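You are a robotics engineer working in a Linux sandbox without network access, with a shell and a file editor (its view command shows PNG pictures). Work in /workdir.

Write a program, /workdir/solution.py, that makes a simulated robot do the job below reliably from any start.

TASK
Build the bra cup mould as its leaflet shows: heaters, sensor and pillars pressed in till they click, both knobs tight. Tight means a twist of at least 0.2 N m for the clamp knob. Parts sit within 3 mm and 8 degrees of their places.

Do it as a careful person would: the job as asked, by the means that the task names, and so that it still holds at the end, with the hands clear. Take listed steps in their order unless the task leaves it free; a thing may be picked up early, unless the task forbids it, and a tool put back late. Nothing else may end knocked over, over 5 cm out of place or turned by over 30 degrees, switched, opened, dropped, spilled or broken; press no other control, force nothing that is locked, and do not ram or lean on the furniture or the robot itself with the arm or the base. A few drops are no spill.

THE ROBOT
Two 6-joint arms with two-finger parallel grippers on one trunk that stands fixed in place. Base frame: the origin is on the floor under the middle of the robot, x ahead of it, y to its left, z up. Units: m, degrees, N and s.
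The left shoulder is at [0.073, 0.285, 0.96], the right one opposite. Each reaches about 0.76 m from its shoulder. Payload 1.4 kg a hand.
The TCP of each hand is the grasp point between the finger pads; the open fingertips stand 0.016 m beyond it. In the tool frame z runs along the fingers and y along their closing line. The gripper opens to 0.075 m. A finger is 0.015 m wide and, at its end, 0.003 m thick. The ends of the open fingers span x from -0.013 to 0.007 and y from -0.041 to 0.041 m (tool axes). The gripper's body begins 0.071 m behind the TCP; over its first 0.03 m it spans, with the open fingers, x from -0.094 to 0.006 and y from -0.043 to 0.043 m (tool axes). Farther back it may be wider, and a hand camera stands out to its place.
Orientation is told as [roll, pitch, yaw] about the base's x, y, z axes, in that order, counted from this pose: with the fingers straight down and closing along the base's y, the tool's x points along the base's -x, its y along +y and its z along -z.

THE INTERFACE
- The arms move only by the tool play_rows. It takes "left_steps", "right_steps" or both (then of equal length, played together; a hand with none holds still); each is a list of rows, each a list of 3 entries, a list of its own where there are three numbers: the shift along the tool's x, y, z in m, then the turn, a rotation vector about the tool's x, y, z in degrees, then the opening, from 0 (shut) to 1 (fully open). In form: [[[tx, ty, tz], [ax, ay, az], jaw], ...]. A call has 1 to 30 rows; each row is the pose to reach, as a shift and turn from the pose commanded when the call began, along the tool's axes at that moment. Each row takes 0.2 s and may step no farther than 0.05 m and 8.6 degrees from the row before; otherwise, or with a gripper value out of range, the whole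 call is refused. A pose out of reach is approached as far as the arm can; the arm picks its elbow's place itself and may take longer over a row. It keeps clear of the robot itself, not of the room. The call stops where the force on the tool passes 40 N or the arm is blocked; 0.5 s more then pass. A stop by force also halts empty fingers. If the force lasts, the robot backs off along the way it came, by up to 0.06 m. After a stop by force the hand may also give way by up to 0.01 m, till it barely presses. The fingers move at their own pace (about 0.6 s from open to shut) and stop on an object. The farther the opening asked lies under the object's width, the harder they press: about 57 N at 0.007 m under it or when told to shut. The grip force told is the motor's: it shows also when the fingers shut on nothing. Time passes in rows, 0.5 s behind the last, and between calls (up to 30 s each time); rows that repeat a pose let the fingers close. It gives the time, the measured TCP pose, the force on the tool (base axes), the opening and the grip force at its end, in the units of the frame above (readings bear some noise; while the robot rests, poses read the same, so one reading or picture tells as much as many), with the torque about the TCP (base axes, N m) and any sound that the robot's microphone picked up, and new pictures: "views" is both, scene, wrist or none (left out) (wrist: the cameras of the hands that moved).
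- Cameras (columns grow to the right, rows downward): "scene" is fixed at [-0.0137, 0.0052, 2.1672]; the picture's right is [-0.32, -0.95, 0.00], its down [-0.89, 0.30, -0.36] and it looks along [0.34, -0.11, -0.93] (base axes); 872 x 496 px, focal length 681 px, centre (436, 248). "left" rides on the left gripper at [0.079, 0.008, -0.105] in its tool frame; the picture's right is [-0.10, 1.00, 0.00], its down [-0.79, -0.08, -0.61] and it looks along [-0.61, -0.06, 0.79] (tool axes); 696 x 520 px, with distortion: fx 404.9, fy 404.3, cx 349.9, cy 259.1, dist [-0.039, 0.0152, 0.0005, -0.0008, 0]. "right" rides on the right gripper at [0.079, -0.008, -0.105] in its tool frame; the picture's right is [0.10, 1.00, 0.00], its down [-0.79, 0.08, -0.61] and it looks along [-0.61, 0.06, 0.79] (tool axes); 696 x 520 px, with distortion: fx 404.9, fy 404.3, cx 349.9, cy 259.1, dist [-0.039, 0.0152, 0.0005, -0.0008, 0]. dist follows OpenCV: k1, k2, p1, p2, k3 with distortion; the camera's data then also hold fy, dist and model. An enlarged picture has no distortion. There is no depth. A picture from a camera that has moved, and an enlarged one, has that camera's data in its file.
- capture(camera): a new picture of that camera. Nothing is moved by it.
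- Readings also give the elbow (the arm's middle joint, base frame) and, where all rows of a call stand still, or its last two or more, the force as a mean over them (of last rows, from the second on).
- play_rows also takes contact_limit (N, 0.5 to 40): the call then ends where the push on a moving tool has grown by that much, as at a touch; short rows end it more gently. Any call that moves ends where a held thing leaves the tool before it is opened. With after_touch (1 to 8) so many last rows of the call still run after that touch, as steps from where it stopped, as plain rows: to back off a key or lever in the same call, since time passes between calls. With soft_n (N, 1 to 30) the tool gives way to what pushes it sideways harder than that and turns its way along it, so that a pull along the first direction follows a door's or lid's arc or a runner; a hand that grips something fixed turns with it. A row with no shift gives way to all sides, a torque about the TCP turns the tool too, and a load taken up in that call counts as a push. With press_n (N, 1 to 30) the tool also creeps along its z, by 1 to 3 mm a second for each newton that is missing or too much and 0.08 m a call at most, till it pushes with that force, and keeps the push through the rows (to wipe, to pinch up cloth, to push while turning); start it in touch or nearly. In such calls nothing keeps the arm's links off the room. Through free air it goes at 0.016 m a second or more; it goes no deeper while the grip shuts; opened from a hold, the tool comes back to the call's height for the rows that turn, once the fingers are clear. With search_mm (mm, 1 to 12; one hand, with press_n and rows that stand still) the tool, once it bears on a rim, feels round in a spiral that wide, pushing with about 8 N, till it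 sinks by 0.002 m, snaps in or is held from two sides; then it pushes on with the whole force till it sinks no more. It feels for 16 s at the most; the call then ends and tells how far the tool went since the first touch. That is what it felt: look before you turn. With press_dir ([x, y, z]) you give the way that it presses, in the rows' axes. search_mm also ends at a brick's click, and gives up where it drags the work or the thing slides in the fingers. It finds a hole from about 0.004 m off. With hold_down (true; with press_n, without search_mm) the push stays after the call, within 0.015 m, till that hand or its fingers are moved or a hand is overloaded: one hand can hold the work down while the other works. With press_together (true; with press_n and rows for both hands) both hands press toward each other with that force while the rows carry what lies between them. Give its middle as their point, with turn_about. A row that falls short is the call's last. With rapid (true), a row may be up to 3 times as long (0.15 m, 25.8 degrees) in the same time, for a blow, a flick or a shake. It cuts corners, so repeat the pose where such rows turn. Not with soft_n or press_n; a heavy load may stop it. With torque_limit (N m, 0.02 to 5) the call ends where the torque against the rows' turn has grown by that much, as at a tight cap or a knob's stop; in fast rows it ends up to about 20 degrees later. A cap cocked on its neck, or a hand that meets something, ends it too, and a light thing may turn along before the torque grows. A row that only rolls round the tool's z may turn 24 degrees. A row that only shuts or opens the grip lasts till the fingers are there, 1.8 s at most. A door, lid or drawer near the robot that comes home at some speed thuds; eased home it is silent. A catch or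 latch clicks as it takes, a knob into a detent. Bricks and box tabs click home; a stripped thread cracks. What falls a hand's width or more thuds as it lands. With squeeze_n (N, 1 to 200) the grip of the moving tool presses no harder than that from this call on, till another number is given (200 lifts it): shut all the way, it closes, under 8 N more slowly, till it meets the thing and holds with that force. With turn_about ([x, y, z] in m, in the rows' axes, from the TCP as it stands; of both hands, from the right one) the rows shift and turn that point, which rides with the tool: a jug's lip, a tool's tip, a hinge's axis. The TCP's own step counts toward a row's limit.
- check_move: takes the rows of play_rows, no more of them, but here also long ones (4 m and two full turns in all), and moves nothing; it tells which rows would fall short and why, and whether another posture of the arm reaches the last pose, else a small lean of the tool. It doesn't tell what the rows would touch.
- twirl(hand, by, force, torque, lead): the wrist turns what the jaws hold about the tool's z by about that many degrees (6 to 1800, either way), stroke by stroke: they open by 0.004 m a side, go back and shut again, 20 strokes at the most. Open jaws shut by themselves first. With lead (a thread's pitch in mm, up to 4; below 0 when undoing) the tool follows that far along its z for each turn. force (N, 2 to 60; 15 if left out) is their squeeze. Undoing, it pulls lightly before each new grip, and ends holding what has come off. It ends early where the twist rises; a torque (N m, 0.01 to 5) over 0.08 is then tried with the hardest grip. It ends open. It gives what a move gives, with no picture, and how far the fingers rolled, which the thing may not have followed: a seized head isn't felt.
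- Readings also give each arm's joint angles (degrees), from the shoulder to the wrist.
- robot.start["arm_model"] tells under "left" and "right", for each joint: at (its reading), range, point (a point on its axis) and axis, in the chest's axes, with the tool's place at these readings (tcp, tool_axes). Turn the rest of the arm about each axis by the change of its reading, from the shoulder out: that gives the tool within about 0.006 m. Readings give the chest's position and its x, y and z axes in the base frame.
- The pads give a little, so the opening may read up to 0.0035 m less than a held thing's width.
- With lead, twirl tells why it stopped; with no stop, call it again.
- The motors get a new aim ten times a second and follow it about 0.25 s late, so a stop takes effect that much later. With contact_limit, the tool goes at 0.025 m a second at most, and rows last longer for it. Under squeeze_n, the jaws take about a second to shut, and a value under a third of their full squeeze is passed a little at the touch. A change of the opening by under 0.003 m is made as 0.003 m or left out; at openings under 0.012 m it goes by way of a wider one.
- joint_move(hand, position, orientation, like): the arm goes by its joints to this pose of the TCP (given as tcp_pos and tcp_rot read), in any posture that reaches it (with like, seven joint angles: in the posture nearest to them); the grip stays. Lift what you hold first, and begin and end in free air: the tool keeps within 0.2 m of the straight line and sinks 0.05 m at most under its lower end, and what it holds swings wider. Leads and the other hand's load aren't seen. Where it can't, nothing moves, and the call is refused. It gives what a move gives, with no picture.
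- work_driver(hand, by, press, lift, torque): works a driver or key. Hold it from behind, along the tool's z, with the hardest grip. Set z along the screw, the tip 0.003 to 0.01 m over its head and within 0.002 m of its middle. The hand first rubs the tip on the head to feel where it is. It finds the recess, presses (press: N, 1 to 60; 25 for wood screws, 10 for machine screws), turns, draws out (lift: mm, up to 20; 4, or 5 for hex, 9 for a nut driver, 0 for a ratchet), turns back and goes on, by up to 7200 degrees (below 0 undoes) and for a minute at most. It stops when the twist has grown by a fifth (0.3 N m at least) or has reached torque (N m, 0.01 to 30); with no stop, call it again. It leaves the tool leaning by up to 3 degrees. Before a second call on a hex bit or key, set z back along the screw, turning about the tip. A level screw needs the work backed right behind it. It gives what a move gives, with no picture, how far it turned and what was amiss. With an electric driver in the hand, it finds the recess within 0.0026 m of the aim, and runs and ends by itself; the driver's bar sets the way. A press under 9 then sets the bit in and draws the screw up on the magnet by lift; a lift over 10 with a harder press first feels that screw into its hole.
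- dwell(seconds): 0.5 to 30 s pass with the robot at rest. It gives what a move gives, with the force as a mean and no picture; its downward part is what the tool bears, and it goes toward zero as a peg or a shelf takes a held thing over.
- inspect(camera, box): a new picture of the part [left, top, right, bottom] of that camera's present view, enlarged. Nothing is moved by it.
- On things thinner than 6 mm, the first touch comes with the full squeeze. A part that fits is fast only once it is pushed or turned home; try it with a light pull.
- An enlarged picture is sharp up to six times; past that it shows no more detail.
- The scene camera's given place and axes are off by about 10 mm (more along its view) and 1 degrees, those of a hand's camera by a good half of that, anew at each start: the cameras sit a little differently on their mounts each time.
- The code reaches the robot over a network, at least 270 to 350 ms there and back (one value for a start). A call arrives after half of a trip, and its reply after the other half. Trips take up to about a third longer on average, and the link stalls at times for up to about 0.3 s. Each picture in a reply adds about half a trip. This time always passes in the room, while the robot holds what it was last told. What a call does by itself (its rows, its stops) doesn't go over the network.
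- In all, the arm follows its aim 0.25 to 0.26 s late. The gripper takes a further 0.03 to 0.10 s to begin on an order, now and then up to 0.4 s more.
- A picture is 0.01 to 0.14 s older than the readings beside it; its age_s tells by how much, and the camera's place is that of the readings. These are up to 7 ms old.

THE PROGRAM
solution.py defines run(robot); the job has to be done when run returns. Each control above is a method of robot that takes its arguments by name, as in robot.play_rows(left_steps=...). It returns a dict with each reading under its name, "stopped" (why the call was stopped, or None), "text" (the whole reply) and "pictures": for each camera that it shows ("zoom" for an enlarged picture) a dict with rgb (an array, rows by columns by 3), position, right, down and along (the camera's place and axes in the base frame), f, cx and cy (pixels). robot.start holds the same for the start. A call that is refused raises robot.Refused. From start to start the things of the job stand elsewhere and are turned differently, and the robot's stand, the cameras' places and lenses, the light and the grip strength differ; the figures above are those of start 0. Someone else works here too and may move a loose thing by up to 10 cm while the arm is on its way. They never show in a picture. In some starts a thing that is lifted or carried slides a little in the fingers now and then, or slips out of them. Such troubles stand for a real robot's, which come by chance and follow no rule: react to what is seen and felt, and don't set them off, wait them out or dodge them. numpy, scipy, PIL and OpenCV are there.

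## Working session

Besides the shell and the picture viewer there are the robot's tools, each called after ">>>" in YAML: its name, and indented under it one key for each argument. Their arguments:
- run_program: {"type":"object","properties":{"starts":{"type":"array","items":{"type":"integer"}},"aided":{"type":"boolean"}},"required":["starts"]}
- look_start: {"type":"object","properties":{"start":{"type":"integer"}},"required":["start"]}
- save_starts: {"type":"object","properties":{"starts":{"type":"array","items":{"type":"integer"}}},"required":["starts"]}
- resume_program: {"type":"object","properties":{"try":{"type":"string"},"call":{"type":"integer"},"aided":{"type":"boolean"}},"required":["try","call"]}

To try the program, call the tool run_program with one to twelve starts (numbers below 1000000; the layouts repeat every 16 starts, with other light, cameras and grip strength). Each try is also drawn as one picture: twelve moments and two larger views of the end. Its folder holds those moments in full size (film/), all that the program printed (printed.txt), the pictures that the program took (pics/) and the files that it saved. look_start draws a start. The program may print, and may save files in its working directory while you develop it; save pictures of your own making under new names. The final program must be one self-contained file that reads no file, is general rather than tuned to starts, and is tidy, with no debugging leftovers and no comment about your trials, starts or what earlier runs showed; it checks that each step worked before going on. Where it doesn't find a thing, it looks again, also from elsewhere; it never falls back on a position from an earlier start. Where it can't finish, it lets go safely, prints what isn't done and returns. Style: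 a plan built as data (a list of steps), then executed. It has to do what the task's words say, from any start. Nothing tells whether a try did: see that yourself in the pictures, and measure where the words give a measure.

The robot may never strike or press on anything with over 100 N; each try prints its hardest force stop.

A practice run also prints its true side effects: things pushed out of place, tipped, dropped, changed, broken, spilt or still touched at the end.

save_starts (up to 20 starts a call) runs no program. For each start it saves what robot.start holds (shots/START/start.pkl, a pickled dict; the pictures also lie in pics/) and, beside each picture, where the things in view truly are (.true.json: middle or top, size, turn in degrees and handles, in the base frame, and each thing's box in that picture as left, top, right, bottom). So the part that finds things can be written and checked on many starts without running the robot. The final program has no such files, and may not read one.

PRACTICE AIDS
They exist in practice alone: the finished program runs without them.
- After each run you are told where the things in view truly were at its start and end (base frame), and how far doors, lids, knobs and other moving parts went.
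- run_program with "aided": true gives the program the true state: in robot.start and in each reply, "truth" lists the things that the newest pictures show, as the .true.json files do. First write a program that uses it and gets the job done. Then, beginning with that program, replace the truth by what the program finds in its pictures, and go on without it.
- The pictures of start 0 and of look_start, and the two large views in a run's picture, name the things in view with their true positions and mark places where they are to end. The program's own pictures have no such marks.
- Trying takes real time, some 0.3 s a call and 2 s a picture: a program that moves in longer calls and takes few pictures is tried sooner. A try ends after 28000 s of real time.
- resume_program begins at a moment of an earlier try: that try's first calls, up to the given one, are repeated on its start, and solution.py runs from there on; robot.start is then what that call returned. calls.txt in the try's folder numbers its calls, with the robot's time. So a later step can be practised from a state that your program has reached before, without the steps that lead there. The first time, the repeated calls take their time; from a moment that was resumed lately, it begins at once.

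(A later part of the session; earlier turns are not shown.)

```bash
cd /workdir; cat dev/src/80_handling.py dev/src/85_knobs.py dev/src/90_plan.py
```

```text
# ------------------------------------------------------------------ taking and putting

PECKS = np.array([(0, 0)] * 4 + [(radius * np.cos(2.4 * k), radius * np.sin(2.4 * k))
                                 for k, radius in enumerate(np.linspace(0.6, 2.8, 16))]) * MM


def approach(bench, leg):
    """Look, and plan anew where needed, till a hand stands right before the thing; give the leg."""
    thing, pictures = leg.thing, []
    for _ in range(5):
        arm, tool = leg.arm, thing.pose @ leg.spin @ leg.grasp.pose
        before = arm.reach(tool @ BACK)
        if pictures:
            bench.travel(arm, [before], leg.grasp.opening)
            pictures.append(bench.look(arm))
        else:
            pictures.append(bench.view(arm, thing, 0.17 + thing.kind.size, like=before))
        if not bench.recheck(thing, pictures):
            thing.lost = True
            raise Trouble(f"the {thing.kind.name} is not where it was")
        tools = thing.pose @ thing.kind.spins @ leg.grasp.pose
        changes = np.linalg.norm(difference(tools, tool) * np.repeat([1, 0.03], 3), axis=1)
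        nearest = changes.argmin()
        if changes[nearest] > 6 * MM or not np.isfinite(room_costs(bench, arm, thing, leg.grasp, tools[nearest, None], 0.0, 0.0)[0]):
            leg = plan_carry(bench, [thing], leg.goals)
            if leg is None:
                raise Trouble(f"no grasp takes the {thing.kind.name} to its place")
        else:
            leg.spin = thing.kind.spins[nearest]
            if len(pictures) > 1:
                return leg
    raise Trouble(f"the {thing.kind.name} does not show plainly")


def seize(leg):
    """Close the fingers on a thing that lies before the hand."""
    thing, arm, grasp = leg.thing, leg.arm, leg.grasp
    tool = thing.pose @ leg.spin @ grasp.pose
    near_table = lowest(arm, arm.solve(tool), hand_balls(arm, grasp.opening)) < TABLE + 3 * MM
    arm.settle(tool @ shift(z=-0.025), 2.5 * MM)
    arm.line(raised(tool, -0.5 * MM * near_table), 0.006, learn=not near_table)
    if arm.miss(tool) > 2 * MM:
        arm.line(raised(tool, -0.5 * MM * near_table), learn=False)
    off = difference(inverse(arm.tool) @ tool @ inverse(grasp.pose), inverse(grasp.pose))
    log("seize", thing.kind.name, arm.side, "miss", mm(difference(inverse(tool) @ arm.tool, np.eye(4))), "tilt", round(np.arccos(-tool[2, 2]) / DEG))  # dev
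    arm.grasp = grasp
    if arm.miss(tool) > 7 * MM:
        thing.lost = True
        raise Trouble(f"the hand does not get to the {thing.kind.name}")
    width = arm.grip(0, squeeze_n=thing.kind.squeeze if grasp.firm else 15)
    if abs(width - grasp.width + 1 * MM) > 3.5 * MM if grasp.firm else width < 4 * MM:
        thing.lost = True
        raise Trouble(f"the fingers missed the {thing.kind.name}")
    arm.held, arm.grasp = thing, replace(grasp, pose=inverse(moved(inverse(grasp.pose), off * [1, 0, 1, 0, 1, 0])), width=width)


def holds(arm):
    return arm.held is not None and arm.width > 0.45 * min(arm.grasp.width, 16 * MM)


def check_hold(arm):
    if not holds(arm):
        raise Trouble(f"the {arm.held.kind.name} has slipped out")


def held_pose(arm):
    return arm.tool @ inverse(arm.grasp.pose)


def held_solids(arm):
    return arm.held.kind.shape.solids.at(held_pose(arm)) if arm.held else Solids()


def lift(bench, arm):
    """Raise the seized thing till it is free; one that sticks is let go again."""
    thing, host, arm.loaded = arm.held, arm.held.host, True
    arm.origin = Place(inverse(host.pose) @ thing.pose, sunk_depth(thing) - 2 * MM, host) if host else Place(thing.pose)
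    goal = raised(arm.tool, sunk_depth(thing) + HOVER)
    for _ in range(4):
        arm.line(goal, 0.006)
        check_hold(arm)
        if goal[2, 3] - arm.tool[2, 3] < 0.6 * HOVER:
            thing.host, thing.placed = None, False
            return
    thing.placed = host is bench.mould
    release(arm, arm.origin)
    raise Trouble(f"the {thing.kind.name} does not come free")


def sight_held(arm, pictures, others):
    """Correct the held thing's pose in the hand by a picture of the hand's camera and, if there is one, another from aside."""
    kind, tool, start = arm.held.kind, arm.tool, held_pose(arm)
    own, *aside = kind.filtered(pictures)
    aside = [picture for picture in aside if len(kind.looks.trace(picture, start, others)[0]) > 20]
    pads = tool @ shift(z=8 * MM) @ rot("y", -34 * DEG)
    slack = ([3, 2, 3], [3, 3, 3]) if not kind.small else ([2, 1, 2], [1, 3, 1]) if aside else ([2, 0.7, 0.5], [0.5, 1, 0.5])
    leans, depths, rolls = np.arange(-30, 31, 5 if kind is DIE else 3), np.arange(-10, 11, 2), np.arange(-18, 19, 6) if kind is DIE else [0]
    end_on = kind.small and abs(start[:3, 2] @ pads[:3, 2]) > 0.85
    if (end_on or kind is SPRING) and not aside:
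        # A coil, or a part seen from its end, shows neither its lean nor its depth.
        slack, leans, depths = ([2, 0.7, 0.05], [0.05] * 3), [0], [0]
    if end_on and kind is not SPRING:
        own.cover(box((-0.03, 0), (-0.03, 0.03), (-0.022, -0.02)).at(pose(start[:3, 3] + kind.length * start[:3, 2], pads[:3, :3])))

    def fitted(T, seen_in):
        twists = freedom(*slack, pads[:3, :3])
        twists[:3, 3:] = np.cross(twists[3:, 3:].T, T[:3, 3] - pads[:3, 3]).T
        return fit_outline(seen_in, kind.looks, T, twists, (3 if kind.small else 6) * MM, others)

    fit = fitted(start, [own, *aside])
    if aside or fit.support < 0.65:
        x, y, z = np.multiply(grid(rolls, leans, rolls), DEG)
        poses = pads @ rot("x", x) @ rot("y", y) @ rot("z", z) @ inverse(pads) @ start
        offsets = np.stack(grid(np.arange(-8, 9, 2), [0], depths), 1) * MM @ pads[:3, :3].T
        rival = max((fitted(T, [own, *aside]) for _, T in search_outline([own, *aside], kind.looks, poses, offsets, 2 * MM, 5)),
                    key=lambda fit: fit.merit)
        if rival.merit > (1.05 if aside else 1.5) * fit.merit and rival.support > (0.4 if aside else 0.6):
            fit = rival
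    log("held", kind.name, round(fit.support, 2), fit.count, mm(difference(inverse(tool) @ fit.pose, inverse(arm.grasp.pose))), "aside", len(aside), "endon", int(end_on))  # dev
    if fit.support > 0.4:
        arm.grasp = replace(arm.grasp, pose=inverse(fit.pose) @ tool)


def lookout(bench, arm, place):
    """A posture over a place; a pin is held a little aside there, so that it does not hide its hole."""
    over = place.tool(arm.grasp, place.depth + HOVER)
    if place.host and arm.held.kind in SNAPS:
        q = arm.solve(over @ shift(y=np.array([-0.014, 0.014])))
        q = q[arm.room(q) > DEG]
        gaps = clearance(arm, q, bench.obstacles(arm), laden_balls(arm, arm.width))
        if np.any(gaps > 5 * MM):
            return q[gaps.argmax()]
    return arm.reach(over)


def take_aim(bench, arm, place):
    """Look at the held thing and at its seat."""
    check_hold(arm)
    note_aim(bench, arm, place)  # dev
    host, pictures = place.host, [bench.look(arm)]
    if host:
        shows = bench.place_host(host, pictures[0], held_solids(arm))
        pictures += bench.watch(arm, host, raised(place.pose, place.depth + 0.015)[:3, 3])
        if not shows and len(pictures) == 1:
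            host.lost = True
            raise Trouble(f"the {host.kind.name} is not where it was")
    sight_held(arm, pictures, bench.solids())


def suit(bench, arm, place):
    """A place spun to suit the hand. Where that can't hold the thing upright there, a little lean is overlooked."""
    kind, grasp = arm.held.kind, arm.grasp
    for lean in np.array([0, 0.5, -0.5, 1, -1]) * kind.lean * DEG:
        held = moved(np.eye(4), np.r_[0, 0, 0, lean * grasp.pose[:3, 1]]) @ grasp.pose
        costs = room_costs(bench, arm, arm.held, grasp, place.pose @ kind.spins @ held, place.depth, 0.0)
        costs[0] -= 1.5
        if np.isfinite(costs.min()):
            log("suit", lean / DEG, costs.argmin()) if lean or costs.argmin() else None  # dev
            arm.grasp = replace(grasp, pose=held)
            return place.spun(kind.spins[costs.argmin()])
    raise Trouble(f"the {kind.name} can not be brought to its place as it is held")


def bring(bench, arm, place):
    """Carry the held thing to just over a place; give that place, spun to suit the hand."""
    place = suit(bench, arm, place)
    for _ in range(4):
        bench.travel(arm, [lookout(bench, arm, place)])
        if arm.grasp.firm:
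            take_aim(bench, arm, place)
        place = suit(bench, arm, place)
        if arm.miss(place.tool(arm.grasp, place.depth + HOVER)) < 22 * MM:
            return place
    raise Trouble(f"the {arm.held.kind.name} does not stay still in the hand")


def height_over(arm, place):
    """How far the held thing still is over its place."""
    return held_pose(arm)[2, 3] - place.pose[2, 3]


def rise(arm, height):
    """Poses that take the tool straight up to a height."""
    way = max(height - arm.tool[2, 3], 0.0)
    return list(between(arm.tool, raised(arm.tool, way), int(way / (5 * MM)) + 1))


def peck(arm, aim, force):
    """Lift the tool off, take it over an aim and dip it a little below that."""
    poses = rise(arm, aim[2, 3] + 8 * MM) + [raised(aim, height * MM) for height in (8, 8, 7, 3, 0, -3, -4)]
    arm.push(poses, np.r_[np.zeros(len(poses) - 2), force / 3, force])


def insert(bench, arm, place):
    """Peck with the held thing round its seat till it goes in, and now and then take aim anew; give the place."""
    drift, rims = np.zeros(3), []
    for count, offset in enumerate(np.c_[PECKS, np.zeros(len(PECKS))]):
        if count in (4, 9, 15):
            arm.push(rise(arm, place.tool(arm.grasp, place.depth + HOVER)[2, 3]), 0)
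            place, rims = bring(bench, arm, place), []
        mouth = raised(place.pose, place.depth + np.clip(np.percentile(rims or [0], 70), -3 * MM, 3 * MM))
        aim = shift(*offset - drift) @ mouth @ arm.grasp.pose
        if not rims:
            arm.line(raised(aim, 15 * MM))
            arm.line(raised(aim, 8 * MM))
        peck(arm, aim, 3)
        if held_pose(arm)[2, 3] < mouth[2, 3] - 2 * MM:
            log("peck", count, ((held_pose(arm) - mouth)[:3, 3] / MM).round(1), "drift", (drift / MM).round(1))  # dev
            arm.push([raised(aim, -depth * MM) for depth in (7, 10, 10)], [4, 7, 8])
        check_hold(arm)
        off = (held_pose(arm) - mouth)[:3, 3]
        log("peck", count, (off / MM).round(1), "drift", (drift / MM).round(1))  # dev
        if "snap" in arm.heard or off[2] < -min(0.55 * place.depth, 4.3 * MM) and lower(arm, place) < 0.45 * place.depth + 2 * MM:
            return place
        rims.append(height_over(arm, place) - place.depth)
        drift = np.clip(drift + (off - offset) * [1, 1, 0] / min(count + 3, 6), -4 * MM, 4 * MM)
    raise Trouble(f"the {arm.held.kind.name} does not find its seat")


def lower(arm, place):
    """Take the held thing straight down into its seat and lean on it there; tell how far over its place it ends."""
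    height = max(height_over(arm, place), 0.0) + 1.5 * MM
    poses = between(arm.tool, raised(arm.tool, -height), int(height / (4 * MM)) + 1)
    arm.push(np.r_[poses, poses[-1:]], 4)
    log("lowered", round(height_over(arm, place) / MM, 1))  # dev
    return height_over(arm, place)


def lay(arm, place):
    """Take the held thing down to the table without leaning on it, for that would set it rolling."""
    arm.line(place.tool(arm.grasp, 8 * MM))
    for _ in range(3):
        arm.line(raised(arm.tool, 0.5 * MM - height_over(arm, place)), 0.004, learn=False)
        if height_over(arm, place) < 2.5 * MM:
            break
    return place


def press(arm, forces):
    """Push down in ever harder pulses till something clicks or the tool slips off; tell whether it clicked."""
    start = arm.tool
    for force in forces:
        if "snap" not in arm.heard and arm.miss(start) < 12 * MM:
            pulse = np.r_[np.linspace(7, force, 4), force, np.linspace(force, 4, 4)]
            arm.push([arm.tool] * len(pulse), pulse)
            log("press", force, arm.heard, arm.reply["stopped"], ((arm.tool - start)[:3, 3] / MM).round(1))  # dev
    return "snap" in arm.heard


def release(arm, place):
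    """Leave the held thing at a place: open the fingers and draw the hand back."""
    arm.relax()
    arm.held.pose, arm.held.host = place.pose, place.host
    arm.held = None
    arm.line(arm.tool @ BACK, 0.008, opening=arm.grasp.opening, squeeze_n=200)


def withdraw(bench, arm):
    """Open a hand that is close to something, and draw it back the freest way."""
    if bench.folded(arm):
        return
    opening = max(arm.grasp.opening if arm.grasp else 0.0, arm.opening)
    balls, solids = hand_balls(arm, opening), bench.obstacles(arm)
    arm.relax()
    if clearance(arm, arm.joints[None], solids, balls)[0] < 0.015 or lowest(arm, arm.joints, balls) < TABLE + 0.03:
        arm.grip(opening, squeeze_n=200)
        q = arm.solve(np.array([arm.tool @ BACK, raised(arm.tool, 0.05), raised(arm.tool @ shift(z=-0.02), 0.02)]))
        q = q[arm.room(q) > 0]
        if len(q):
            arm.line(arm.base @ forward(q[np.minimum(clearance(arm, q, solids, balls), 0.008).argmax()]), 0.008)


def put(bench, arm, place, for_good=False):
    """Bring the held thing to a place and leave it there; a pin that is to stay is pressed in."""
    thing = arm.held
    place = bring(bench, arm, place)
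    arm.heard = ""
    try:
        place = insert(bench, arm, place) if place.host else lay(arm, place)
    except Trouble:
        if "snap" not in arm.heard:
            arm.push(rise(arm, place.tool(arm.grasp, place.depth + HOVER)[2, 3]), 0)
            raise
    if place.host is bench.mould:
        thing.done = thing.kind in SNAPS and press(arm, (18, 24, 28) * for_good)
        thing.placed = for_good or thing.done
    log("put", thing.kind.name, "height", round(height_over(arm, place) / MM, 1), "heard", arm.heard)  # dev
    release(arm, place)


def carry(bench, leg):
    """Do a first leg, or a better one once the thing shows plainly; tell whether it ended at a goal."""
    leg = approach(bench, leg)
    seize(leg)
    lift(bench, leg.arm)
    put(bench, leg.arm, leg.place, leg.last)
    return leg.last or leg.thing.done


def set_down(bench, arm):
    """Put the held thing down somewhere safe: as it rests, or else just as it is held."""
    thing = arm.held
    sight_held(arm, [bench.look(arm)], bench.solids())
    places = free_places(bench, thing) + [arm.origin] * (arm.origin.host is not bench.mould)
    resting = len(places)
    turned = pose([0, 0, 0], held_pose(arm)[:3, :3])
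    drop = -apply(turned @ arm.grasp.pose, laden_balls(arm, arm.grasp.opening)[:, :3])[:, 2].min() + 4 * MM
    spots = np.unique([(place.pose @ shift(z=thing.kind.middle))[:2, 3].round(3) for place in places if not place.host], axis=0)
    places += [Place(shift(*spot, TABLE + drop) @ rot("z", heading * DEG) @ turned, cost=6.0)
               for spot in spots for heading in range(0, 360, 30)]
    tools = np.array([place.pose @ thing.kind.spins @ arm.grasp.pose for place in places])
    costs = reach_costs(arm, tools, np.array([[place.depth] for place in places])).min(1) + [place.cost for place in places]
    for k in np.argsort(costs + bench.chance.uniform(0, 1, len(costs)))[:np.isfinite(costs).sum()]:
        if np.isfinite(room_costs(bench, arm, thing, arm.grasp, tools[k], places[k].depth).min()):
            put(bench, arm, places[k])
            thing.lost = k >= resting
            return
    raise Trouble(f"there is no room to put the {thing.kind.name} down")


def press_home(bench, thing):
    """Press a pin that stands in its hole with the shut fingertips; tell whether it clicked."""
    top = thing.pose @ shift(z=thing.kind.length)
    options = []
    for arm, lean in itertools.product(bench.arms, range(-30, 51, 10)):
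        tips = Grasp(tool_axes(0, lean * DEG) @ shift(-1.5 * MM - 5 * MM * np.sign(lean), 0, -16 * MM), 0.0, 0.0)
        tools = top @ thing.kind.spins @ tips.pose
        costs = room_costs(bench, arm, thing, tips, tools, 5 * MM) + bench.chance.uniform(0, 0.3)
        options.append((costs.min(), arm, tools[costs.argmin()]))
    cost, arm, tool = min(options, key=lambda option: option[0])
    if not np.isfinite(cost):
        raise Trouble(f"no hand gets at the {thing.kind.name} to press it")
    tool = inverse(thing.pose) @ tool
    bench.travel(arm, [arm.reach(raised(thing.pose @ tool, 27 * MM))], 0.0)
    bench.place_host(bench.mould, bench.look(arm))
    tool, drift, arm.heard = thing.pose @ tool, np.zeros(3), ""
    arm.line(raised(tool, 14 * MM))
    for _ in range(6):
        peck(arm, shift(*-drift) @ raised(tool, 3 * MM), 0)
        off = (arm.tool - tool)[:3, 3]
        log("touch", (off / MM).round(1))  # dev
        if np.linalg.norm(off[:2]) < 2 * MM:
            press(arm, (16, 24, 30, 36))
            break
        drift += 0.4 * off * [1, 1, 0]
    log("pressed", thing.kind.name, arm.heard, mm(difference(arm.tool, tool)))  # dev
    thing.done = "snap" in arm.heard
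    arm.relax()
    arm.line(raised(tool, 27 * MM))
    return thing.done
# ------------------------------------------------------------------ turning the knobs

PITCH = 1.25 * MM
NOTCH = 7.5 * DEG  # the turn of one row
TWIST = 0.4  # the twist at which a knob is tight for sure, in N m


def swing(bench, arm, knob, grasp):
    """The tool's poses, seen from a knob, through which a grasp has room to turn it clockwise."""
    tools = rot("z", -np.arange(0, 4 * np.pi, NOTCH)) @ grasp.pose
    q = arm.solve(flat(knob.pose, FRAME_TOP) @ tools)
    balls = hand_balls(arm, grasp.opening)
    free = arm.room(q) > 3 * DEG
    free[free] = clearance(arm, q[free], bench.obstacles(arm, [knob]), balls[balls[:, 2] < -0.01]) > 3 * MM
    runs = np.split(np.arange(len(q)), np.flatnonzero(np.diff(free)) + 1)
    return tools[max((run for run in runs if free[run[0]]), key=len, default=[])]


def plan_strokes(bench, knob):
    """The arm and grasp that turn a knob best, and the tool's poses of one stroke."""
    options = []
    for arm, grasp in itertools.product(bench.arms, KNOB.grasps):
        tools = swing(bench, arm, knob, grasp)
        tools = tools[max(0, len(tools) - 20) // 2:][:20]
        if len(tools) > 3:
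            cost = room_costs(bench, arm, knob, grasp, knob.pose @ tools[None, len(tools) // 2], 0.0)[0]
            options.append((cost + grasp.cost + 50 / len(tools) + bench.chance.uniform(0, 0.3 + 0.3 * bench.setbacks), arm, grasp, tools))
    if not options or not np.isfinite(min(option[0] for option in options)):
        raise Trouble("no hand has room to turn the knob")
    return min(options, key=lambda option: option[0])[1:]


def knob_gap(bench, arm, knob):
    """Look how far a knob still is over the frame."""
    pictures = [bench.look(arm)]
    bench.place_host(bench.mould, pictures[0])
    pictures += bench.watch(arm, bench.mould, knob.middle)
    twists, others = freedom([0.7, 0.7, 2], [0.1] * 3), bench.solids([knob, bench.mould])
    fit = max((fit_outline(pictures, KNOB.shape, raised(knob.pose, height * MM), twists, 2 * MM, others) for height in (0, -3, 3)),
              key=lambda fit: fit.support)
    if fit.support > 0.45:
        knob.pose = raised(knob.pose, fit.pose[2, 3] - knob.pose[2, 3])
    log("knob", round(fit.support, 2), len(pictures), round((inverse(bench.mould.pose) @ knob.pose)[2, 3] / MM, 1))  # dev
    return (inverse(bench.mould.pose) @ knob.pose)[2, 3] - (FRAME_TOP - PLATE_TOP)


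def tighten(bench, knob):
    """Turn a knob stroke by stroke till it is down and resists twice in a row; tell whether it did."""
    arm, grasp, tools = plan_strokes(bench, knob)
    at = middle = len(tools) // 2
    arm.grasp, resisted, twists = grasp, 0, [0.0]
    bench.travel(arm, [arm.reach(knob.pose @ tools[at] @ BACK)], grasp.opening)
    gap = knob_gap(bench, arm, knob)
    arm.line(knob.pose @ tools[at], 0.008)
    for stroke in range(int(24 * np.pi / NOTCH / len(tools))):
        first, end = (middle - 2, middle + 4) if resisted else (0, len(tools))
        back = np.linspace(at, first, abs(at - first) + 1).round().astype(int)
        arm.follow(arm.reach(knob.pose @ tools[np.r_[back, first]]), learn=False, opening=grasp.opening)
        free = arm.push(knob.pose @ tools[first:end], 2, opening=0.0, squeeze_n=200, torque_limit=TWIST)
        twists.append(arm.reply[arm.side + "_torque"][2])
        at = angle_between(arm.tool[:3, 1], (knob.pose @ tools)[:, :3, 1]).argmin()
        log("stroke", stroke, arm.side, first, at, end, free, arm.width, twists[-1], arm.heard, round(arm.miss(knob.pose @ tools[at]) / MM, 1))  # dev
        if abs(arm.width - grasp.width) > 7 * MM:
            raise Trouble("the fingers have lost the knob")
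        resisted = resisted + 1 if not free or twists[-1] > np.median(twists) + TWIST else 0
        advance = np.clip(gap, 0, max(at - first, 0) * NOTCH / (2 * np.pi) * PITCH)
        knob.pose, gap = raised(knob.pose, -advance), gap - advance
        if resisted > 1 or stroke % 7 == 6:
            gap = knob_gap(bench, arm, knob)
        if resisted > 1 and gap < 2.5 * MM:
            knob.done = True
            break
    withdraw(bench, arm)
    return knob.done
# ------------------------------------------------------------------ the job


def get_ready(bench):
    """Find the plate, and by it learn each arm's errors and where the leaflet and the table stand."""
    for arm in bench.arms[::-1]:
        arm.resync()
        bench.fold(arm)
    if not bench.mould:
        bench.find_plate(bench.arms[0])
    bench.find_leaflet([picture for arm in bench.arms for picture in bench.calibrate(arm)])


def candidates(bench, kind):
    """The parts of a kind that may be taken next: one that is on the plate, or else all. A missing one is looked for."""
    if not bench.loose(kind):
        bench.search(kind, bench.mould.middle)
    things = sorted(bench.loose(kind), key=lambda thing: thing.host is not bench.mould)
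    if not things:
        raise Trouble(f"no {kind.name} is in sight")
    astray = [thing for thing in things if np.all(np.abs(apply(inverse(bench.mould.pose), thing.middle[None])[0, :2]) < [0.08, 0.138])]
    return astray[:1] or things


def seat_choices(bench, things):
    """The seats of the mould that are left for one of these things: the farthest alone, then all."""
    with bench.supposing(things):
        seats = bench.seats(bench.mould, things[0].kind)
    seats.sort(key=lambda seat: -np.linalg.norm((seat.pose - bench.arms[0].base)[:2, 3]))
    return [seats[:1], seats][:len(seats)]


def shows_seated(bench, thing, picture):
    """Whether a picture shows a part in its seat."""
    with bench.supposing([thing]):
        seat = inverse(bench.mould.pose) @ thing.pose
        bench.place_host(bench.mould, picture, thing.solids)
    thing.pose, kind, others = bench.mould.pose @ seat, thing.kind, bench.solids([thing])
    if kind is SPRING:
        log("sits", "spring", colour_share([picture], kind, thing.pose, others))  # dev
        return colour_share([picture], kind, thing.pose, others) > 0.4
    twists = freedom([1, 1, 4], [1, 1, 0.1]) if kind.small else freedom([2, 2, 3], [3, 3, 1])
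    fit = fit_thing([picture], kind, thing.pose, twists, 5 * MM, others)
    off = (fit.pose - thing.pose)[:3, :] @ [0, 0, kind.length / 2, 1]
    tilt = angle_between(fit.pose[:3, 2], thing.pose[:3, 2])
    log("sits", kind.name, round(fit.support, 2), fit.count, (off / MM).round(1), round(tilt / DEG, 1))  # dev
    return (fit.support > 0.5 and fit.count > 12 and np.linalg.norm(off[:2]) < 3 * MM and off[2] < (7 if kind.small else 3) * MM
            and tilt < (2 if kind is FRAME else 5) * DEG)


def sits_well(bench, thing):
    """Look whether a part sits in its seat: from where the hand is, then from elsewhere."""
    arm = bench.nearest_arm(thing.middle)
    for attempt in range(4):
        near = not attempt and not bench.folded(arm) and thing.kind is not FRAME
        picture = bench.look(arm) if near else bench.view(arm, thing, 0.14 + thing.kind.size + 0.03 * attempt, attempt / 2)
        if shows_seated(bench, thing, picture):
            return True
    return False


def fit_part(bench, kind, count):
    """Fit parts of a kind to the mould till so many are done."""
    while bench.fitted(kind) < count:
        thing = next((thing for thing in bench.loose(kind) if thing.placed), None)
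        if not thing:
            things = candidates(bench, kind)
            thing = move(bench, things, lambda: seat_choices(bench, things))
        if thing.done:
            continue
        if not sits_well(bench, thing):
            thing.lost = True
            raise Trouble(f"the {kind.name} is not in its seat")
        thing.done = press_home(bench, thing) if kind in SNAPS else tighten(bench, thing) if kind is KNOB else True
        if not thing.done:
            thing.placed = kind is KNOB or bench.chance.random() < 0.6
            raise Trouble(f"the {kind.name} is not home")
    if count == kind.count:
        bench.things = [thing for thing in bench.things if thing not in bench.loose(kind)]


def free_hands(bench):
    """Leave both hands empty and clear of the work."""
    for arm in bench.arms:
        if holds(arm):
            set_down(bench, arm)
        elif arm.held:
            arm.held.pose, arm.held.lost, arm.held = flat(held_pose(arm), TABLE), True, None
        withdraw(bench, arm)


def recover(bench):
    """After a trouble, free the hands and look for what has gone astray."""
    free_hands(bench)
    for thing in [thing for thing in bench.things if thing.lost]:
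        if thing.kind not in PARTS:
            bench.locate(thing)
            continue
        bench.things.remove(thing)
        bench.search(thing.kind, thing.middle)
    bench.troubled = False


def fold_arms(bench):
    for arm in bench.arms:
        bench.fold(arm)


@dataclass
class Step:
    name: str
    action: callable
    arguments: tuple = ()
    tries: int = 10
    vital: bool = True


PLAN = [Step("find the plate", get_ready, tries=3),
        Step("find the parts", Bench.survey, tries=3),
        Step("fetch the parts that lie out of the way", fetch_strays, tries=4, vital=False),
        *(Step(f"fit {kind.name} {number} of {kind.count}", fit_part, (kind, number))
          for kind in PARTS for number in range(1, kind.count + 1)),
        Step("take the hands clear", fold_arms)]


def attempt(bench, step):
    """Do a step, and try again after a trouble; tell whether it was done."""
    for number in range(step.tries):
        bench.setbacks = number
        try:
            if bench.troubled:
                recover(bench)
            step.action(bench, *step.arguments)
            return True
        except (Trouble, ValueError, IndexError) as trouble:
            bench.troubled = True
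            print(f"{step.name}: {trouble}")
            note_trouble(bench, step, trouble)  # dev
    return not step.vital


def run(robot):
    bench = Bench(robot)
    for number, step in enumerate(PLAN):
        if not attempt(bench, step):
            for ending in (free_hands, fold_arms):
                with contextlib.suppress(Trouble):
                    ending(bench)
            print("Not done:", ", ".join(step.name for step in PLAN[number:]))
            return
    print("The mould is built.")
```

```bash
cd /workdir; cat dev/src/82_room.py dev/exp20.py dev/det4.py tmp/t4.py dev/off.py dev/build.py dev/x.sh
```

```text
# ------------------------------------------------------------------ making room


def move(bench, things, choices, keep_off=NO_ZONE, depth=0):
    """Take one of the things to a goal, by way of stops and making room where needed; give that thing.

    choices gives lists of goals, the best list first.
    """
    for _ in range(12):
        leg = next(filter(None, (plan_carry(bench, things, goals) for goals in choices())), None)
        if leg is None and depth < 3:
            leg = make_room(bench, things, choices, keep_off, depth)
        elif leg is None:
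            break
        if leg:
            things = [leg.thing]
            if carry(bench, leg):
                return leg.thing
    raise Trouble(f"the {things[0].kind.name} does not get to its place")


def move_aside(bench, thing, keep_off=NO_ZONE, depth=0):
    move(bench, [thing], lambda: [free_places(bench, thing, keep_off)], keep_off, depth)


def make_room(bench, things, choices, keep_off, depth):
    """Shift one thing that bars the way, a small one rather than a large one; where none does, give the leg."""
    parts = [thing for thing in bench.things if thing.kind in PARTS and not (thing.placed or thing.done)]
    small, racks = [part for part in parts if part.kind.small], bench.loose(RACK)
    for movable in (small, small + racks, parts + racks):
        legs = []
        for thing in things:
            with bench.supposing([other for other in movable if other not in (thing, thing.host)]):
                legs.append(plan_carry(bench, [thing], choices()[-1]))
        leg = cheapest(legs)
        if leg:
            break
    else:
        raise Trouble(f"no grasp takes a {things[0].kind.name} to its place")
    zones, others = list(leg.zones()), [other for other in movable if other not in (leg.thing, leg.thing.host)]
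    keep_off = np.vstack([keep_off, *zones])
    for zone in zones:
        gaps = {other: zone_gaps(other.solids, zone).min() for other in others}
        log("room", leg.thing.kind.name, {o.kind.name + str(k): round(g / MM) for k, (o, g) in enumerate(gaps.items()) if g < 6 * MM})  # dev
        if any(gaps.get(rack, 1.0) < 2 * MM for rack in racks):
            return shift_rack(bench, racks[0], zone, keep_off, depth)
        if min(gaps.values(), default=1.0) < 2 * MM:
            return move_aside(bench, min(gaps, key=gaps.get), keep_off, depth + 1)
    return leg


def dragged(T, point, way):
    """The pose in which the rack ends when a point of it is led along a way."""
    for step in [way / 8] * 8:
        lever = (point - T[:3, 3]) * [1, 1, 0]
        T = shift(*point + step) @ rot("z", np.cross(lever, step)[2] / (0.07 ** 2 + lever @ lever)) @ shift(*-point) @ T
        point = point + step
    return T


def shift_rack(bench, rack, zone, keep_off, depth):
    """Drag the rack out of a zone by one of its pillars, so little that it stays at its place."""
    small = [thing for thing in bench.things if thing.kind.small and not thing.host]
    fixed, hull = bench.solids([rack, *bench.guests(rack), *small]), skin(RACK.shape.solids, 0.012)
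    least = min(fixed.distance(apply(rack.pose, hull)).min(), 4 * MM)
    options = []
    for pillar in bench.guests(rack):
        for heading, length in itertools.product(np.arange(0, 360, 30) * DEG, (0.02, 0.032, 0.045, 0.06, 0.075)):
            way = length * np.array([np.cos(heading), np.sin(heading), 0])
            T = dragged(rack.pose, pillar.middle, way)
            off, sweep = difference(T, bench.rack_home), apply(between(rack.pose, T, 3), hull).reshape(-1, 3)
            if (pillar.kind is PILLAR and np.linalg.norm(off[:2]) < 0.038 and abs(off[5]) < 20 * DEG
                    and fixed.distance(sweep).min() >= least):
                gap = min(zone_gaps(RACK.shape.solids.at(T), zone).min(), 0.015)
                swept = [thing for thing in small if thing.solids.distance(sweep).min()
                         < min(6 * MM, thing.solids.distance(apply(rack.pose, hull)).min() - MM)]
                options.append((gap - 0.003 * len(swept) - 0.05 * length, gap, pillar, way, swept, sweep))
    for _, gap, pillar, way, swept, sweep in sorted(options, key=lambda option: -option[0])[:12]:
        with bench.supposing(set(bench.guests(rack)) - {pillar}):
            arrives = plan_leg(bench, pillar, [Place(raised(shift(*way) @ pillar.pose, 0.0))])
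        leg = arrives and plan_leg(bench, pillar, [Place(pillar.pose)])
        if leg and gap > zone_gaps(rack.solids, zone).min() + MM:
            log("drag", (way / MM).round(), "gap", round(gap / MM, 1), "swept", len(swept))  # dev
            for thing in swept:
                move_aside(bench, thing, np.r_[keep_off, np.c_[sweep, np.zeros(len(sweep))]], depth + 1)
            return drag(bench, leg, way)
    raise Trouble("the rack can not be shifted out of the way")


def drag(bench, leg, way):
    """Lead a pillar along a way while it stands in the rack, and look where the rack has got to."""
    leg = approach(bench, leg)
    arm, rack, start = leg.arm, leg.thing.host, leg.thing.middle
    seize(leg)
    rack.lost, tool = True, arm.tool
    try:
        poses = between(tool, shift(*way) @ tool, int(np.linalg.norm(way) / 0.004))
        arm.push(poses, 3, unit(way))
    finally:
        bench.set_pose(rack, dragged(rack.pose, start, (arm.tool - tool)[:3, 3] * [1, 1, 0]))
        release(arm, Place(inverse(rack.pose) @ leg.thing.pose, host=rack))
    bench.locate(rack)


def fetch_strays(bench):
    """Fetch the parts that no hand would get at any more once their turn has come."""
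    built = []
    for kind in PARTS:
        built += [Thing(kind, seat.pose) for seat in bench.seats(bench.mould, kind)]
        for thing in bench.loose(kind) if kind.small else ():
            with bench.supposing([other for other in bench.things if other.kind.small and other is not thing and not other.done], built):
                easy = (thing.host or any(np.isfinite(room_costs(bench, arm, thing, grasp, thing.pose @ kind.spins @ grasp.pose, 0.0, 5 * MM).min())
                                          for arm in bench.arms for grasp in kind.grasps) or len(makeshift_grasps(bench, thing)) > 10)
            if not easy:
                log("stray", kind.name, (thing.middle / MM).round())  # dev
                move_aside(bench, thing)
def run(robot):
    watchdog(5400)
    tap = Tap(robot)
    go(Bench(tap), tap)
"""offline survey on a run's stored pictures"""
import sys; sys.path[:0]=['/workdir/dev']
from world import *
def survey_pictures(run):
    L=open(f'/workdir/runs/{run}/log.txt').read().split('\n'); a=next(i for i,l in enumerate(L) if l.startswith('CHECKPOINT'))
    b=next(i for i,l in enumerate(L) if i>a and l.startswith(('survey','sift')))
    return int(L[a].split()[1]),[(int(l.split()[0][1:]),l.split("'")[3]) for l in L[a:b] if ' capture ' in l]
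for run in sys.argv[1:]:
    n,ps=survey_pictures(run); B=load(run,n); s=int(run.split('start')[1]); pics=[]; t0=time.time()
    for k,side in ps:
        arm=B.arms[side=='left']; p=P(run,k); p.table_tone=arm.table_tone; pics.append(p)
        shown=B.sight(p,p.eye,p.place[:3,:3]); B.note_table(p,arm,(shown>0)&~B.solids().hide(B.spots+.01*Z,p.eye))
    W=B.mould.pose@inverse(flat(LAY[s%16]['plate'],PLATE_TOP)); truth=[Thing(k,W@T) for k,T in LAY[s%16]['things']]
    out=f'{run} {len(pics)}p bare {np.mean(B.bare>0):.2f}:'
    for kind in (RACK, FRAME, DIE, DIE_RACK, SPRING, KNOB, SENSOR, HEATER):
        for p in pics: B.detect(p,kind)
        tr=[t for t in truth if t.kind is kind]; found=sorted(B.loose(kind),key=lambda t:-t.merit); hit=0
        out+=f' {kind.name[:5]}'
        for t in found:
            d=min([np.linalg.norm(t.middle-u.middle) for u in tr],default=9); hit+=d<.012
            out+=f' {t.merit:.1f}'+('' if d<.012 else f'G' if d>.03 else f'?{d*1000:.0f}')
            if d>=.03: B.things.remove(t)
            t.sure=True
        out+=' MISS'*(len(tr)-hit)
        if kind is RACK and found: B.things+=[Thing(PILLAR,q.pose,host=found[0],sure=True) for q in B.seats(found[0],PILLAR)]
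    print(out,f'{time.time()-t0:.0f}s',rss(),'MB',flush=True)
import sys; sys.path[:0]=['/workdir/dev']
sys.argv,args=sys.argv[:1],sys.argv[1:]
from det4 import *
run=args[0]; n,ps=survey_pictures(run); B=load(run,n); pics=[]
for k,side in ps:
    arm=B.arms[side=='left']; p=P(run,k); p.table_tone=arm.table_tone; p.n=k; pics.append(p)
    shown=B.sight(p,p.eye,p.place[:3,:3]); B.note_table(p,arm,(shown>0)&~B.solids().hide(B.spots+.01*Z,p.eye))
print([a.table_tone for a in B.arms])
cps=sorted(int(f.split('/cp')[-1][:-4]) for f in glob.glob(f'/workdir/runs/{run}/cp*.pkl')); O=load(run,cps[1])
for t in O.things:
    if t.kind.name in args[1:]:
        out=f'{t.kind.name} {(t.middle*1000).round()} {t.merit:.1f}:'
        for p in pics:
            u=p.project(t.middle)
            if p.sees(u) and p.clear[int(u[1]),int(u[0])] and np.linalg.norm(t.middle-p.eye)<.55:
                f=fit_outline(t.kind.filtered([p]),t.kind.looks,t.pose,slack_of(t.kind),3*MM); sd=seeds(p,t.kind,TABLE)
                d=np.linalg.norm(sd-t.middle,axis=1) if len(sd) else np.array([9])
                out+=f' [{p.n} s{f.support:.2f} n{f.count} c{colour_share([p],t.kind,f.pose,Solids()):.2f} seed{d.min()*1000:.0f}#{d.argmin()}]'
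        print(out)
import sys,glob; sys.path[:0]=['/workdir','/workdir/dev']
import solution; from pic import *
solution.log=lambda *a:None
def load(run,n=None):
    fs=sorted(glob.glob(f'/workdir/runs/{run}/cp*.pkl'),key=lambda f:int(f.split('/cp')[-1][:-4]))
    return upgrade(undump(f'/workdir/runs/{run}/'+(f'cp{n}.pkl' if isinstance(n,int) else n) if n else fs[-1]))
def sides(run): return {int(l.split()[0][1:]):l.split("'")[3] for l in open(f'/workdir/runs/{run}/log.txt') if ' capture ' in l}
def P(run,n): return unkeep(f'/workdir/runs/{run}/p{n}.pic')
def marked(p,items,others=None):
    im=p.rgb.copy()
    for shape,T in items:
        pts,px,n,sg=shape.trace(p,T,others)
        if len(px)<2: continue
        gap,st=p.edges(px,n,sg,2.0)
        for v,g,s in zip(px,gap,st): cv2.circle(im,tuple(int(x) for x in v*8),9,(0,255,0) if abs(g)<1 and s>0.6*EDGE else (255,0,255),-1,cv2.LINE_AA,3)
    return im
import sys,glob
parts=[open(f).read().strip('\n') for f in sorted(glob.glob('/workdir/dev/src/*.py'))]
text='\n\n\n'.join(parts)+'\n'
open('/workdir/dev/core.py','w').write(text)
if len(sys.argv)>1: text+='\n\n'+open('/workdir/dev/devtail.py').read()+'\n\n'+open(sys.argv[1]).read()
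open('/workdir/solution.py','w').write(text)
print(len(text.splitlines()),'lines')
#!/bin/bash
cd /workdir && cat dev/explib.py dev/exp$1.py > tmp/e.py && python3 dev/build.py tmp/e.py && python3 -m py_compile solution.py && echo built
```

```bash
cd /workdir; cat dev/explib.py dev/devtail.py dev/pic.py dev/crop.py | head -220; python3 tmp/t4.py 046_start0 knob heater spring sensor
```

```text
def resume(robot, n, run):
    tap = Tap(robot, n); B = upgrade(undump(f'/workdir/runs/{run}/cp{n}.pkl', tap)); return tap, B, B.arms[0], B.arms[1]
# ---- development aids (never in the final program)
import pickle, os, time, sys, traceback
np.set_printoptions(precision=2, suppress=True, linewidth=200)
def watchdog(seconds):
    import threading, signal
    def bark():
        time.sleep(seconds); print('WATCHDOG', flush=True); os.kill(os.getpid(), signal.SIGINT); time.sleep(10); os._exit(3)
    threading.Thread(target=bark, daemon=True).start()
class Tap:
    """counts and logs calls"""
    def __init__(s, robot, n=0):
        s.robot, s.n, s.start, s.Refused = robot, n, robot.start, robot.Refused
        s.truth = robot.start.get('truth'); s.f = open('log.txt', 'a'); s.t0=time.time()
    def __getattr__(s, name):
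        def call(**k):
            r = getattr(s.robot, name)(**k); s.n += 1
            if r.get('truth'): s.truth = r['truth']
            if r.get('truth') and r.get('pictures'):
                with open('truth.pkl', 'ab') as f: pickle.dump((s.n, r['truth']), f)
            h = k.get('hand') or ('left' if 'left_steps' in k else 'right')
            if 'time' in r:
                extra = ' | '.join(l for l in r['text'].split('\n') if not l.startswith(('left_', 'right_', 'chest', 'time', 'stops so far', 'truth')) and 'joints allow a turn' not in l)[:400]
                s.f.write(f"   #{s.n} t{r['time']} {name} {h[0]} n{len(k.get(h+'_steps',[]))} p{r[h+'_tcp_pos']} F{r[h+'_wrist_force']} w{r[h+'_width']} g{r[h+'_grasp_force']} {extra}\n")
            else: s.f.write(f"   #{s.n} {name} {k}\n")
            s.f.flush()
            return r
        return call
def log(*a):
    with open('log.txt', 'a') as f: print(*a, file=f)
def mm(twist): return (np.asarray(twist) / np.repeat([MM, DEG], 3)).round(1)
class _P(pickle.Pickler):
    def persistent_id(s, o):
        if isinstance(o, Tap): return 'robot'
        if isinstance(o, type) and globals().get(o.__name__) is o and o.__module__==__name__: return 'g:' + o.__name__
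        if type(o).__name__ == 'Kind': return 'g:' + next(k for k, v in globals().items() if v is o)
def dump(obj, name):
    with open(name, 'wb') as f: _P(f).dump(obj)
def undump(name, robot=None):
    class U(pickle.Unpickler):
        def persistent_load(s, i): return robot if i == 'robot' else globals()[i[2:]]
    return U(open(name, 'rb')).load()
def checkpoint(bench, tap):
    dump(bench, f'cp{tap.n}.pkl'); log('CHECKPOINT', tap.n)
def keep(picture, name):
    dump((cv2.imencode('.jpg', picture.rgb, [1, 96])[1], picture.f, picture.centre, picture.place, picture.screen, picture.table_tone), name + '.pic')
def unkeep(name):
    j, f, c, place, screen, *tone = undump(name)
    return Picture(cv2.imdecode(j, 1), f, c, place, *tone).cover(screen)
def overlay(picture, items, name, scale=1, crop=None):
    im = cv2.resize(picture.rgb, None, fx=scale, fy=scale, interpolation=cv2.INTER_CUBIC); allp=[]
    for shape, T in items:
        px = shape.trace(picture, T)[1]; allp.append(px)
        for u in px: cv2.circle(im, tuple(int(v) for v in ((u + 0.5) * scale - 0.5) * 8), 4, (0, 255, 0), -1, cv2.LINE_AA, 3)
    if crop:
        c=np.concatenate(allp); c=((c.min(0)+c.max(0))/2*scale).astype(int); a=np.maximum(c-crop,0); im=im[a[1]:a[1]+2*crop,a[0]:a[0]+2*crop]
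    cv2.imwrite(name, im[..., ::-1])

cv2.setNumThreads(1)
def rss():
    import resource
    return resource.getrusage(resource.RUSAGE_SELF).ru_maxrss // 1024
def profiled(f):
    def g(robot):
        import cProfile, pstats
        p = cProfile.Profile(time.process_time)
        try: return p.runcall(f, robot)
        finally: pstats.Stats(p, stream=open('prof.txt', 'w')).sort_stats('cumtime').print_stats(45)
    return g

def upgrade(B):
    for a in B.arms:
        if not hasattr(a, 'rest'):
            a.rest = watching_posture(a, B.mould.middle); a.origin = None
            a.table_tone = np.median(B.table_tones[a.side], 0) if len(B.table_tones[a.side]) else np.zeros(3)
            B.table_tones[a.side] = [np.reshape(B.table_tones[a.side], (-1, 3))]
    if not hasattr(B, 'setbacks'):
        B.setbacks, B.troubled = 0, False
        for t in B.things: t.sure = t.done or t.merit > 1.05
    return B
def light_dump(B, name):
    keep_ = B.last_pictures, B.table_tones, B.spots, B.bare
    B.last_pictures = B.table_tones = B.spots = B.bare = None
    try: dump(B, name)
    finally: B.last_pictures, B.table_tones, B.spots, B.bare = keep_
def note_aim(B, arm, place):
    B.aim = arm, place; light_dump(B, f'aim{arm.robot.n}.pkl'); del B.aim

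def note_trouble(B, step, e):
    tap = B.arms[0].robot
    log('TROUBLE', tap.n, step.name, ':', e, '@', '>'.join(f.name for f in traceback.extract_tb(e.__traceback__)[1:])); dump(B, f'end{tap.n}.pkl')
    if not isinstance(e, Trouble): log('CRASH', traceback.format_exc())
    B.troubles = getattr(B, 'troubles', 0) + 1
    if B.troubles > MAX_TROUBLES: print('TOO MANY'); raise SystemExit
MAX_TROUBLES = 24
def go(B, tap, first=0, last=99, tries=7):
    skip = None
    for step in PLAN[first:last]:
        if step.action is fit_part and (B.fitted(step.arguments[0]) >= step.arguments[1] or step.arguments[0] is skip): continue
        log('STEP', step.name, tap.n, 'cpu', round(time.process_time()), 'wall', round(time.time() - tap.t0), 'MB', rss_now(), rss())
        try: ok = attempt(B, replace(step, tries=min(step.tries, tries)))
        except Exception:
            log('CRASH', traceback.format_exc()); print('CRASH', traceback.format_exc()[-300:]); dump(B, f'end{tap.n}.pkl'); ok = False
        if not ok:
            print('FAILED', step.name); log('FAILED', step.name)
            if step.action is not fit_part and step.action is not fetch_strays: return False
            skip = step.arguments[0] if step.arguments else None
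            try: recover(B)
            except Exception: log('NO RECOVERY', traceback.format_exc()[-400:])
        checkpoint(B, tap)
    print('END', tap.n, 'cpu', round(time.process_time()), 'MB', rss()); return True
import sys; sys.path[:0]=['/workdir']
from solution import *
def sheet(items,cols,out='/workdir/tmp/m.png',scale=1.0):
    ims=[]
    for name,im in items:
        im=np.ascontiguousarray(cv2.resize(im,None,fx=scale,fy=scale,interpolation=cv2.INTER_AREA)); cv2.putText(im,name,(3,14),0,0.45,(255,255,0),1); ims.append(im)
    H=max(i.shape[0] for i in ims); W=max(i.shape[1] for i in ims); M=np.zeros((H*((len(ims)+cols-1)//cols),W*cols,3),np.uint8)
    for k,i in enumerate(ims): M[k//cols*H:k//cols*H+i.shape[0],k%cols*W:k%cols*W+i.shape[1]]=i
    cv2.imwrite(out,M[...,::-1])
if __name__=='__main__':
    sheet([(f.split('/')[-1],undump(f).rgb) for f in sys.argv[3:]],int(sys.argv[1]),scale=float(sys.argv[2]))
"""dev/crop.py RUN x y z half n...: crops round a world point (mm) from pictures; n may be 'all' or a-b"""
import sys; sys.path[:0]=['/workdir/dev']
from off import *
import os
run=sys.argv[1]; pt=np.array(sys.argv[2:5],float)*MM; half=float(sys.argv[5])*MM; ns=[]
for a in sys.argv[6:]:
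    ns+=[n for n in range(int(a.split('-')[0]),int(a.split('-')[-1])+1) if os.path.exists(f'/workdir/runs/{run}/p{n}.pic')]
ims=[]
for n in ns:
    p=P(run,n); u=p.project(pt[None])[0]
    if not p.sees(u[None])[0] or (pt-p.eye)@p.place[:3,2]<.03 or not p.clear[int(u[1]),int(u[0])] and len(ns)>8: continue
    k=110/(half/p.pixel_size(pt)); M=np.array([[k,0,110-k*u[0]],[0,k,110-k*u[1]]])
    ims.append((str(n),cv2.warpAffine(p.rgb,M,(220,220),flags=cv2.INTER_CUBIC)))
sheet(ims[:24],8)
[array([5.09, 5.07, 4.97]), array([4.84, 4.78, 4.64])]
spring [ 475. -666.  763.] 2.1: [70 s0.83 n12 c1.00 seed4#0] [73 s0.65 n24 c1.00 seed2#0] [82 s0.72 n28 c1.00 seed1#0]
spring [ 394. -461.  763.] 2.2: [73 s1.00 n12 c1.00 seed6#1]
spring [315. -75. 763.] 1.3: [75 s0.71 n26 c0.95 seed3#0] [113 s0.64 n26 c0.95 seed1#0]
spring [ 600. -121.  763.] 2.4: [75 s0.53 n26 c0.95 seed10#2] [87 s0.83 n12 c1.00 seed8#0] [116 s1.00 n14 c1.00 seed5#0]
knob [ 669. -607.  750.] 0.8: [70 s0.41 n29 c0.05 seed4#1] [73 s0.35 n39 c0.00 seed8#6] [77 s0.15 n65 c0.04 seed12#2] [89 s0.13 n63 c0.00 seed144#4]
knob [ 315. -569.  750.] 2.5: [73 s0.93 n62 c0.02 seed4#1] [82 s0.95 n58 c0.00 seed0#0]
knob [ 349. -226.  750.] 2.4: [75 s0.89 n65 c1.00 seed2#1] [113 s0.92 n59 c1.00 seed3#1]
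sensor [ 701. -469.  746.] 1.6: [73 s0.62 n44 c1.00 seed1#0] [77 s0.48 n59 c0.62 seed4#0] [89 s0.64 n46 c1.00 seed2#0] [108 s0.60 n69 c1.00 seed2#0]
heater [ 502. -673.  748.] 0.8: [70 s0.09 n62 c0.00 seed68#10] [73 s0.50 n52 c0.00 seed6#6] [82 s0.20 n63 c0.00 seed52#24] [120 s0.14 n35 cnan seed14#8]
heater [ 294. -512.  748.] 2.5: [82 s0.88 n65 c0.39 seed1#5]
heater [ 737. -446.  748.] 2.1: [73 s0.75 n52 c0.68 seed5#1] [77 s0.35 n54 c0.72 seed1#1] [89 s0.76 n52 c0.64 seed1#13] [105 s0.27 n36 c0.00 seed35#0] [108 s0.82 n68 c0.87 seed3#11]
heater [ 377. -361.  748.] 2.2: [73 s0.72 n62 c0.57 seed4#4] [113 s0.46 n62 c0.24 seed2#1]
```

```bash
cd /workdir; python3 dev/crop.py 046_start0 315 -569 750 35 73 82; cp tmp/m.png tmp/a.png; python3 dev/crop.py 046_start0 349 -226 750 35 75 113;  cp tmp/m.png tmp/b.png; python3 dev/crop.py 046_start0 294 -512 748 35 82 73; cp tmp/m.png tmp/c.png; python3 dev/crop.py 046_start0 377 -361 748 35 73 113; python3 -c "
import cv2,numpy as np
ims=[cv2.imread(f'/workdir/tmp/{n}.png')[:, :440] for n in 'abcm']
cv2.imwrite('/workdir/tmp/m.png',np.vstack([np.hstack(ims[:2]),np.hstack(ims[2:])]))"
```

```text
(no output)
```

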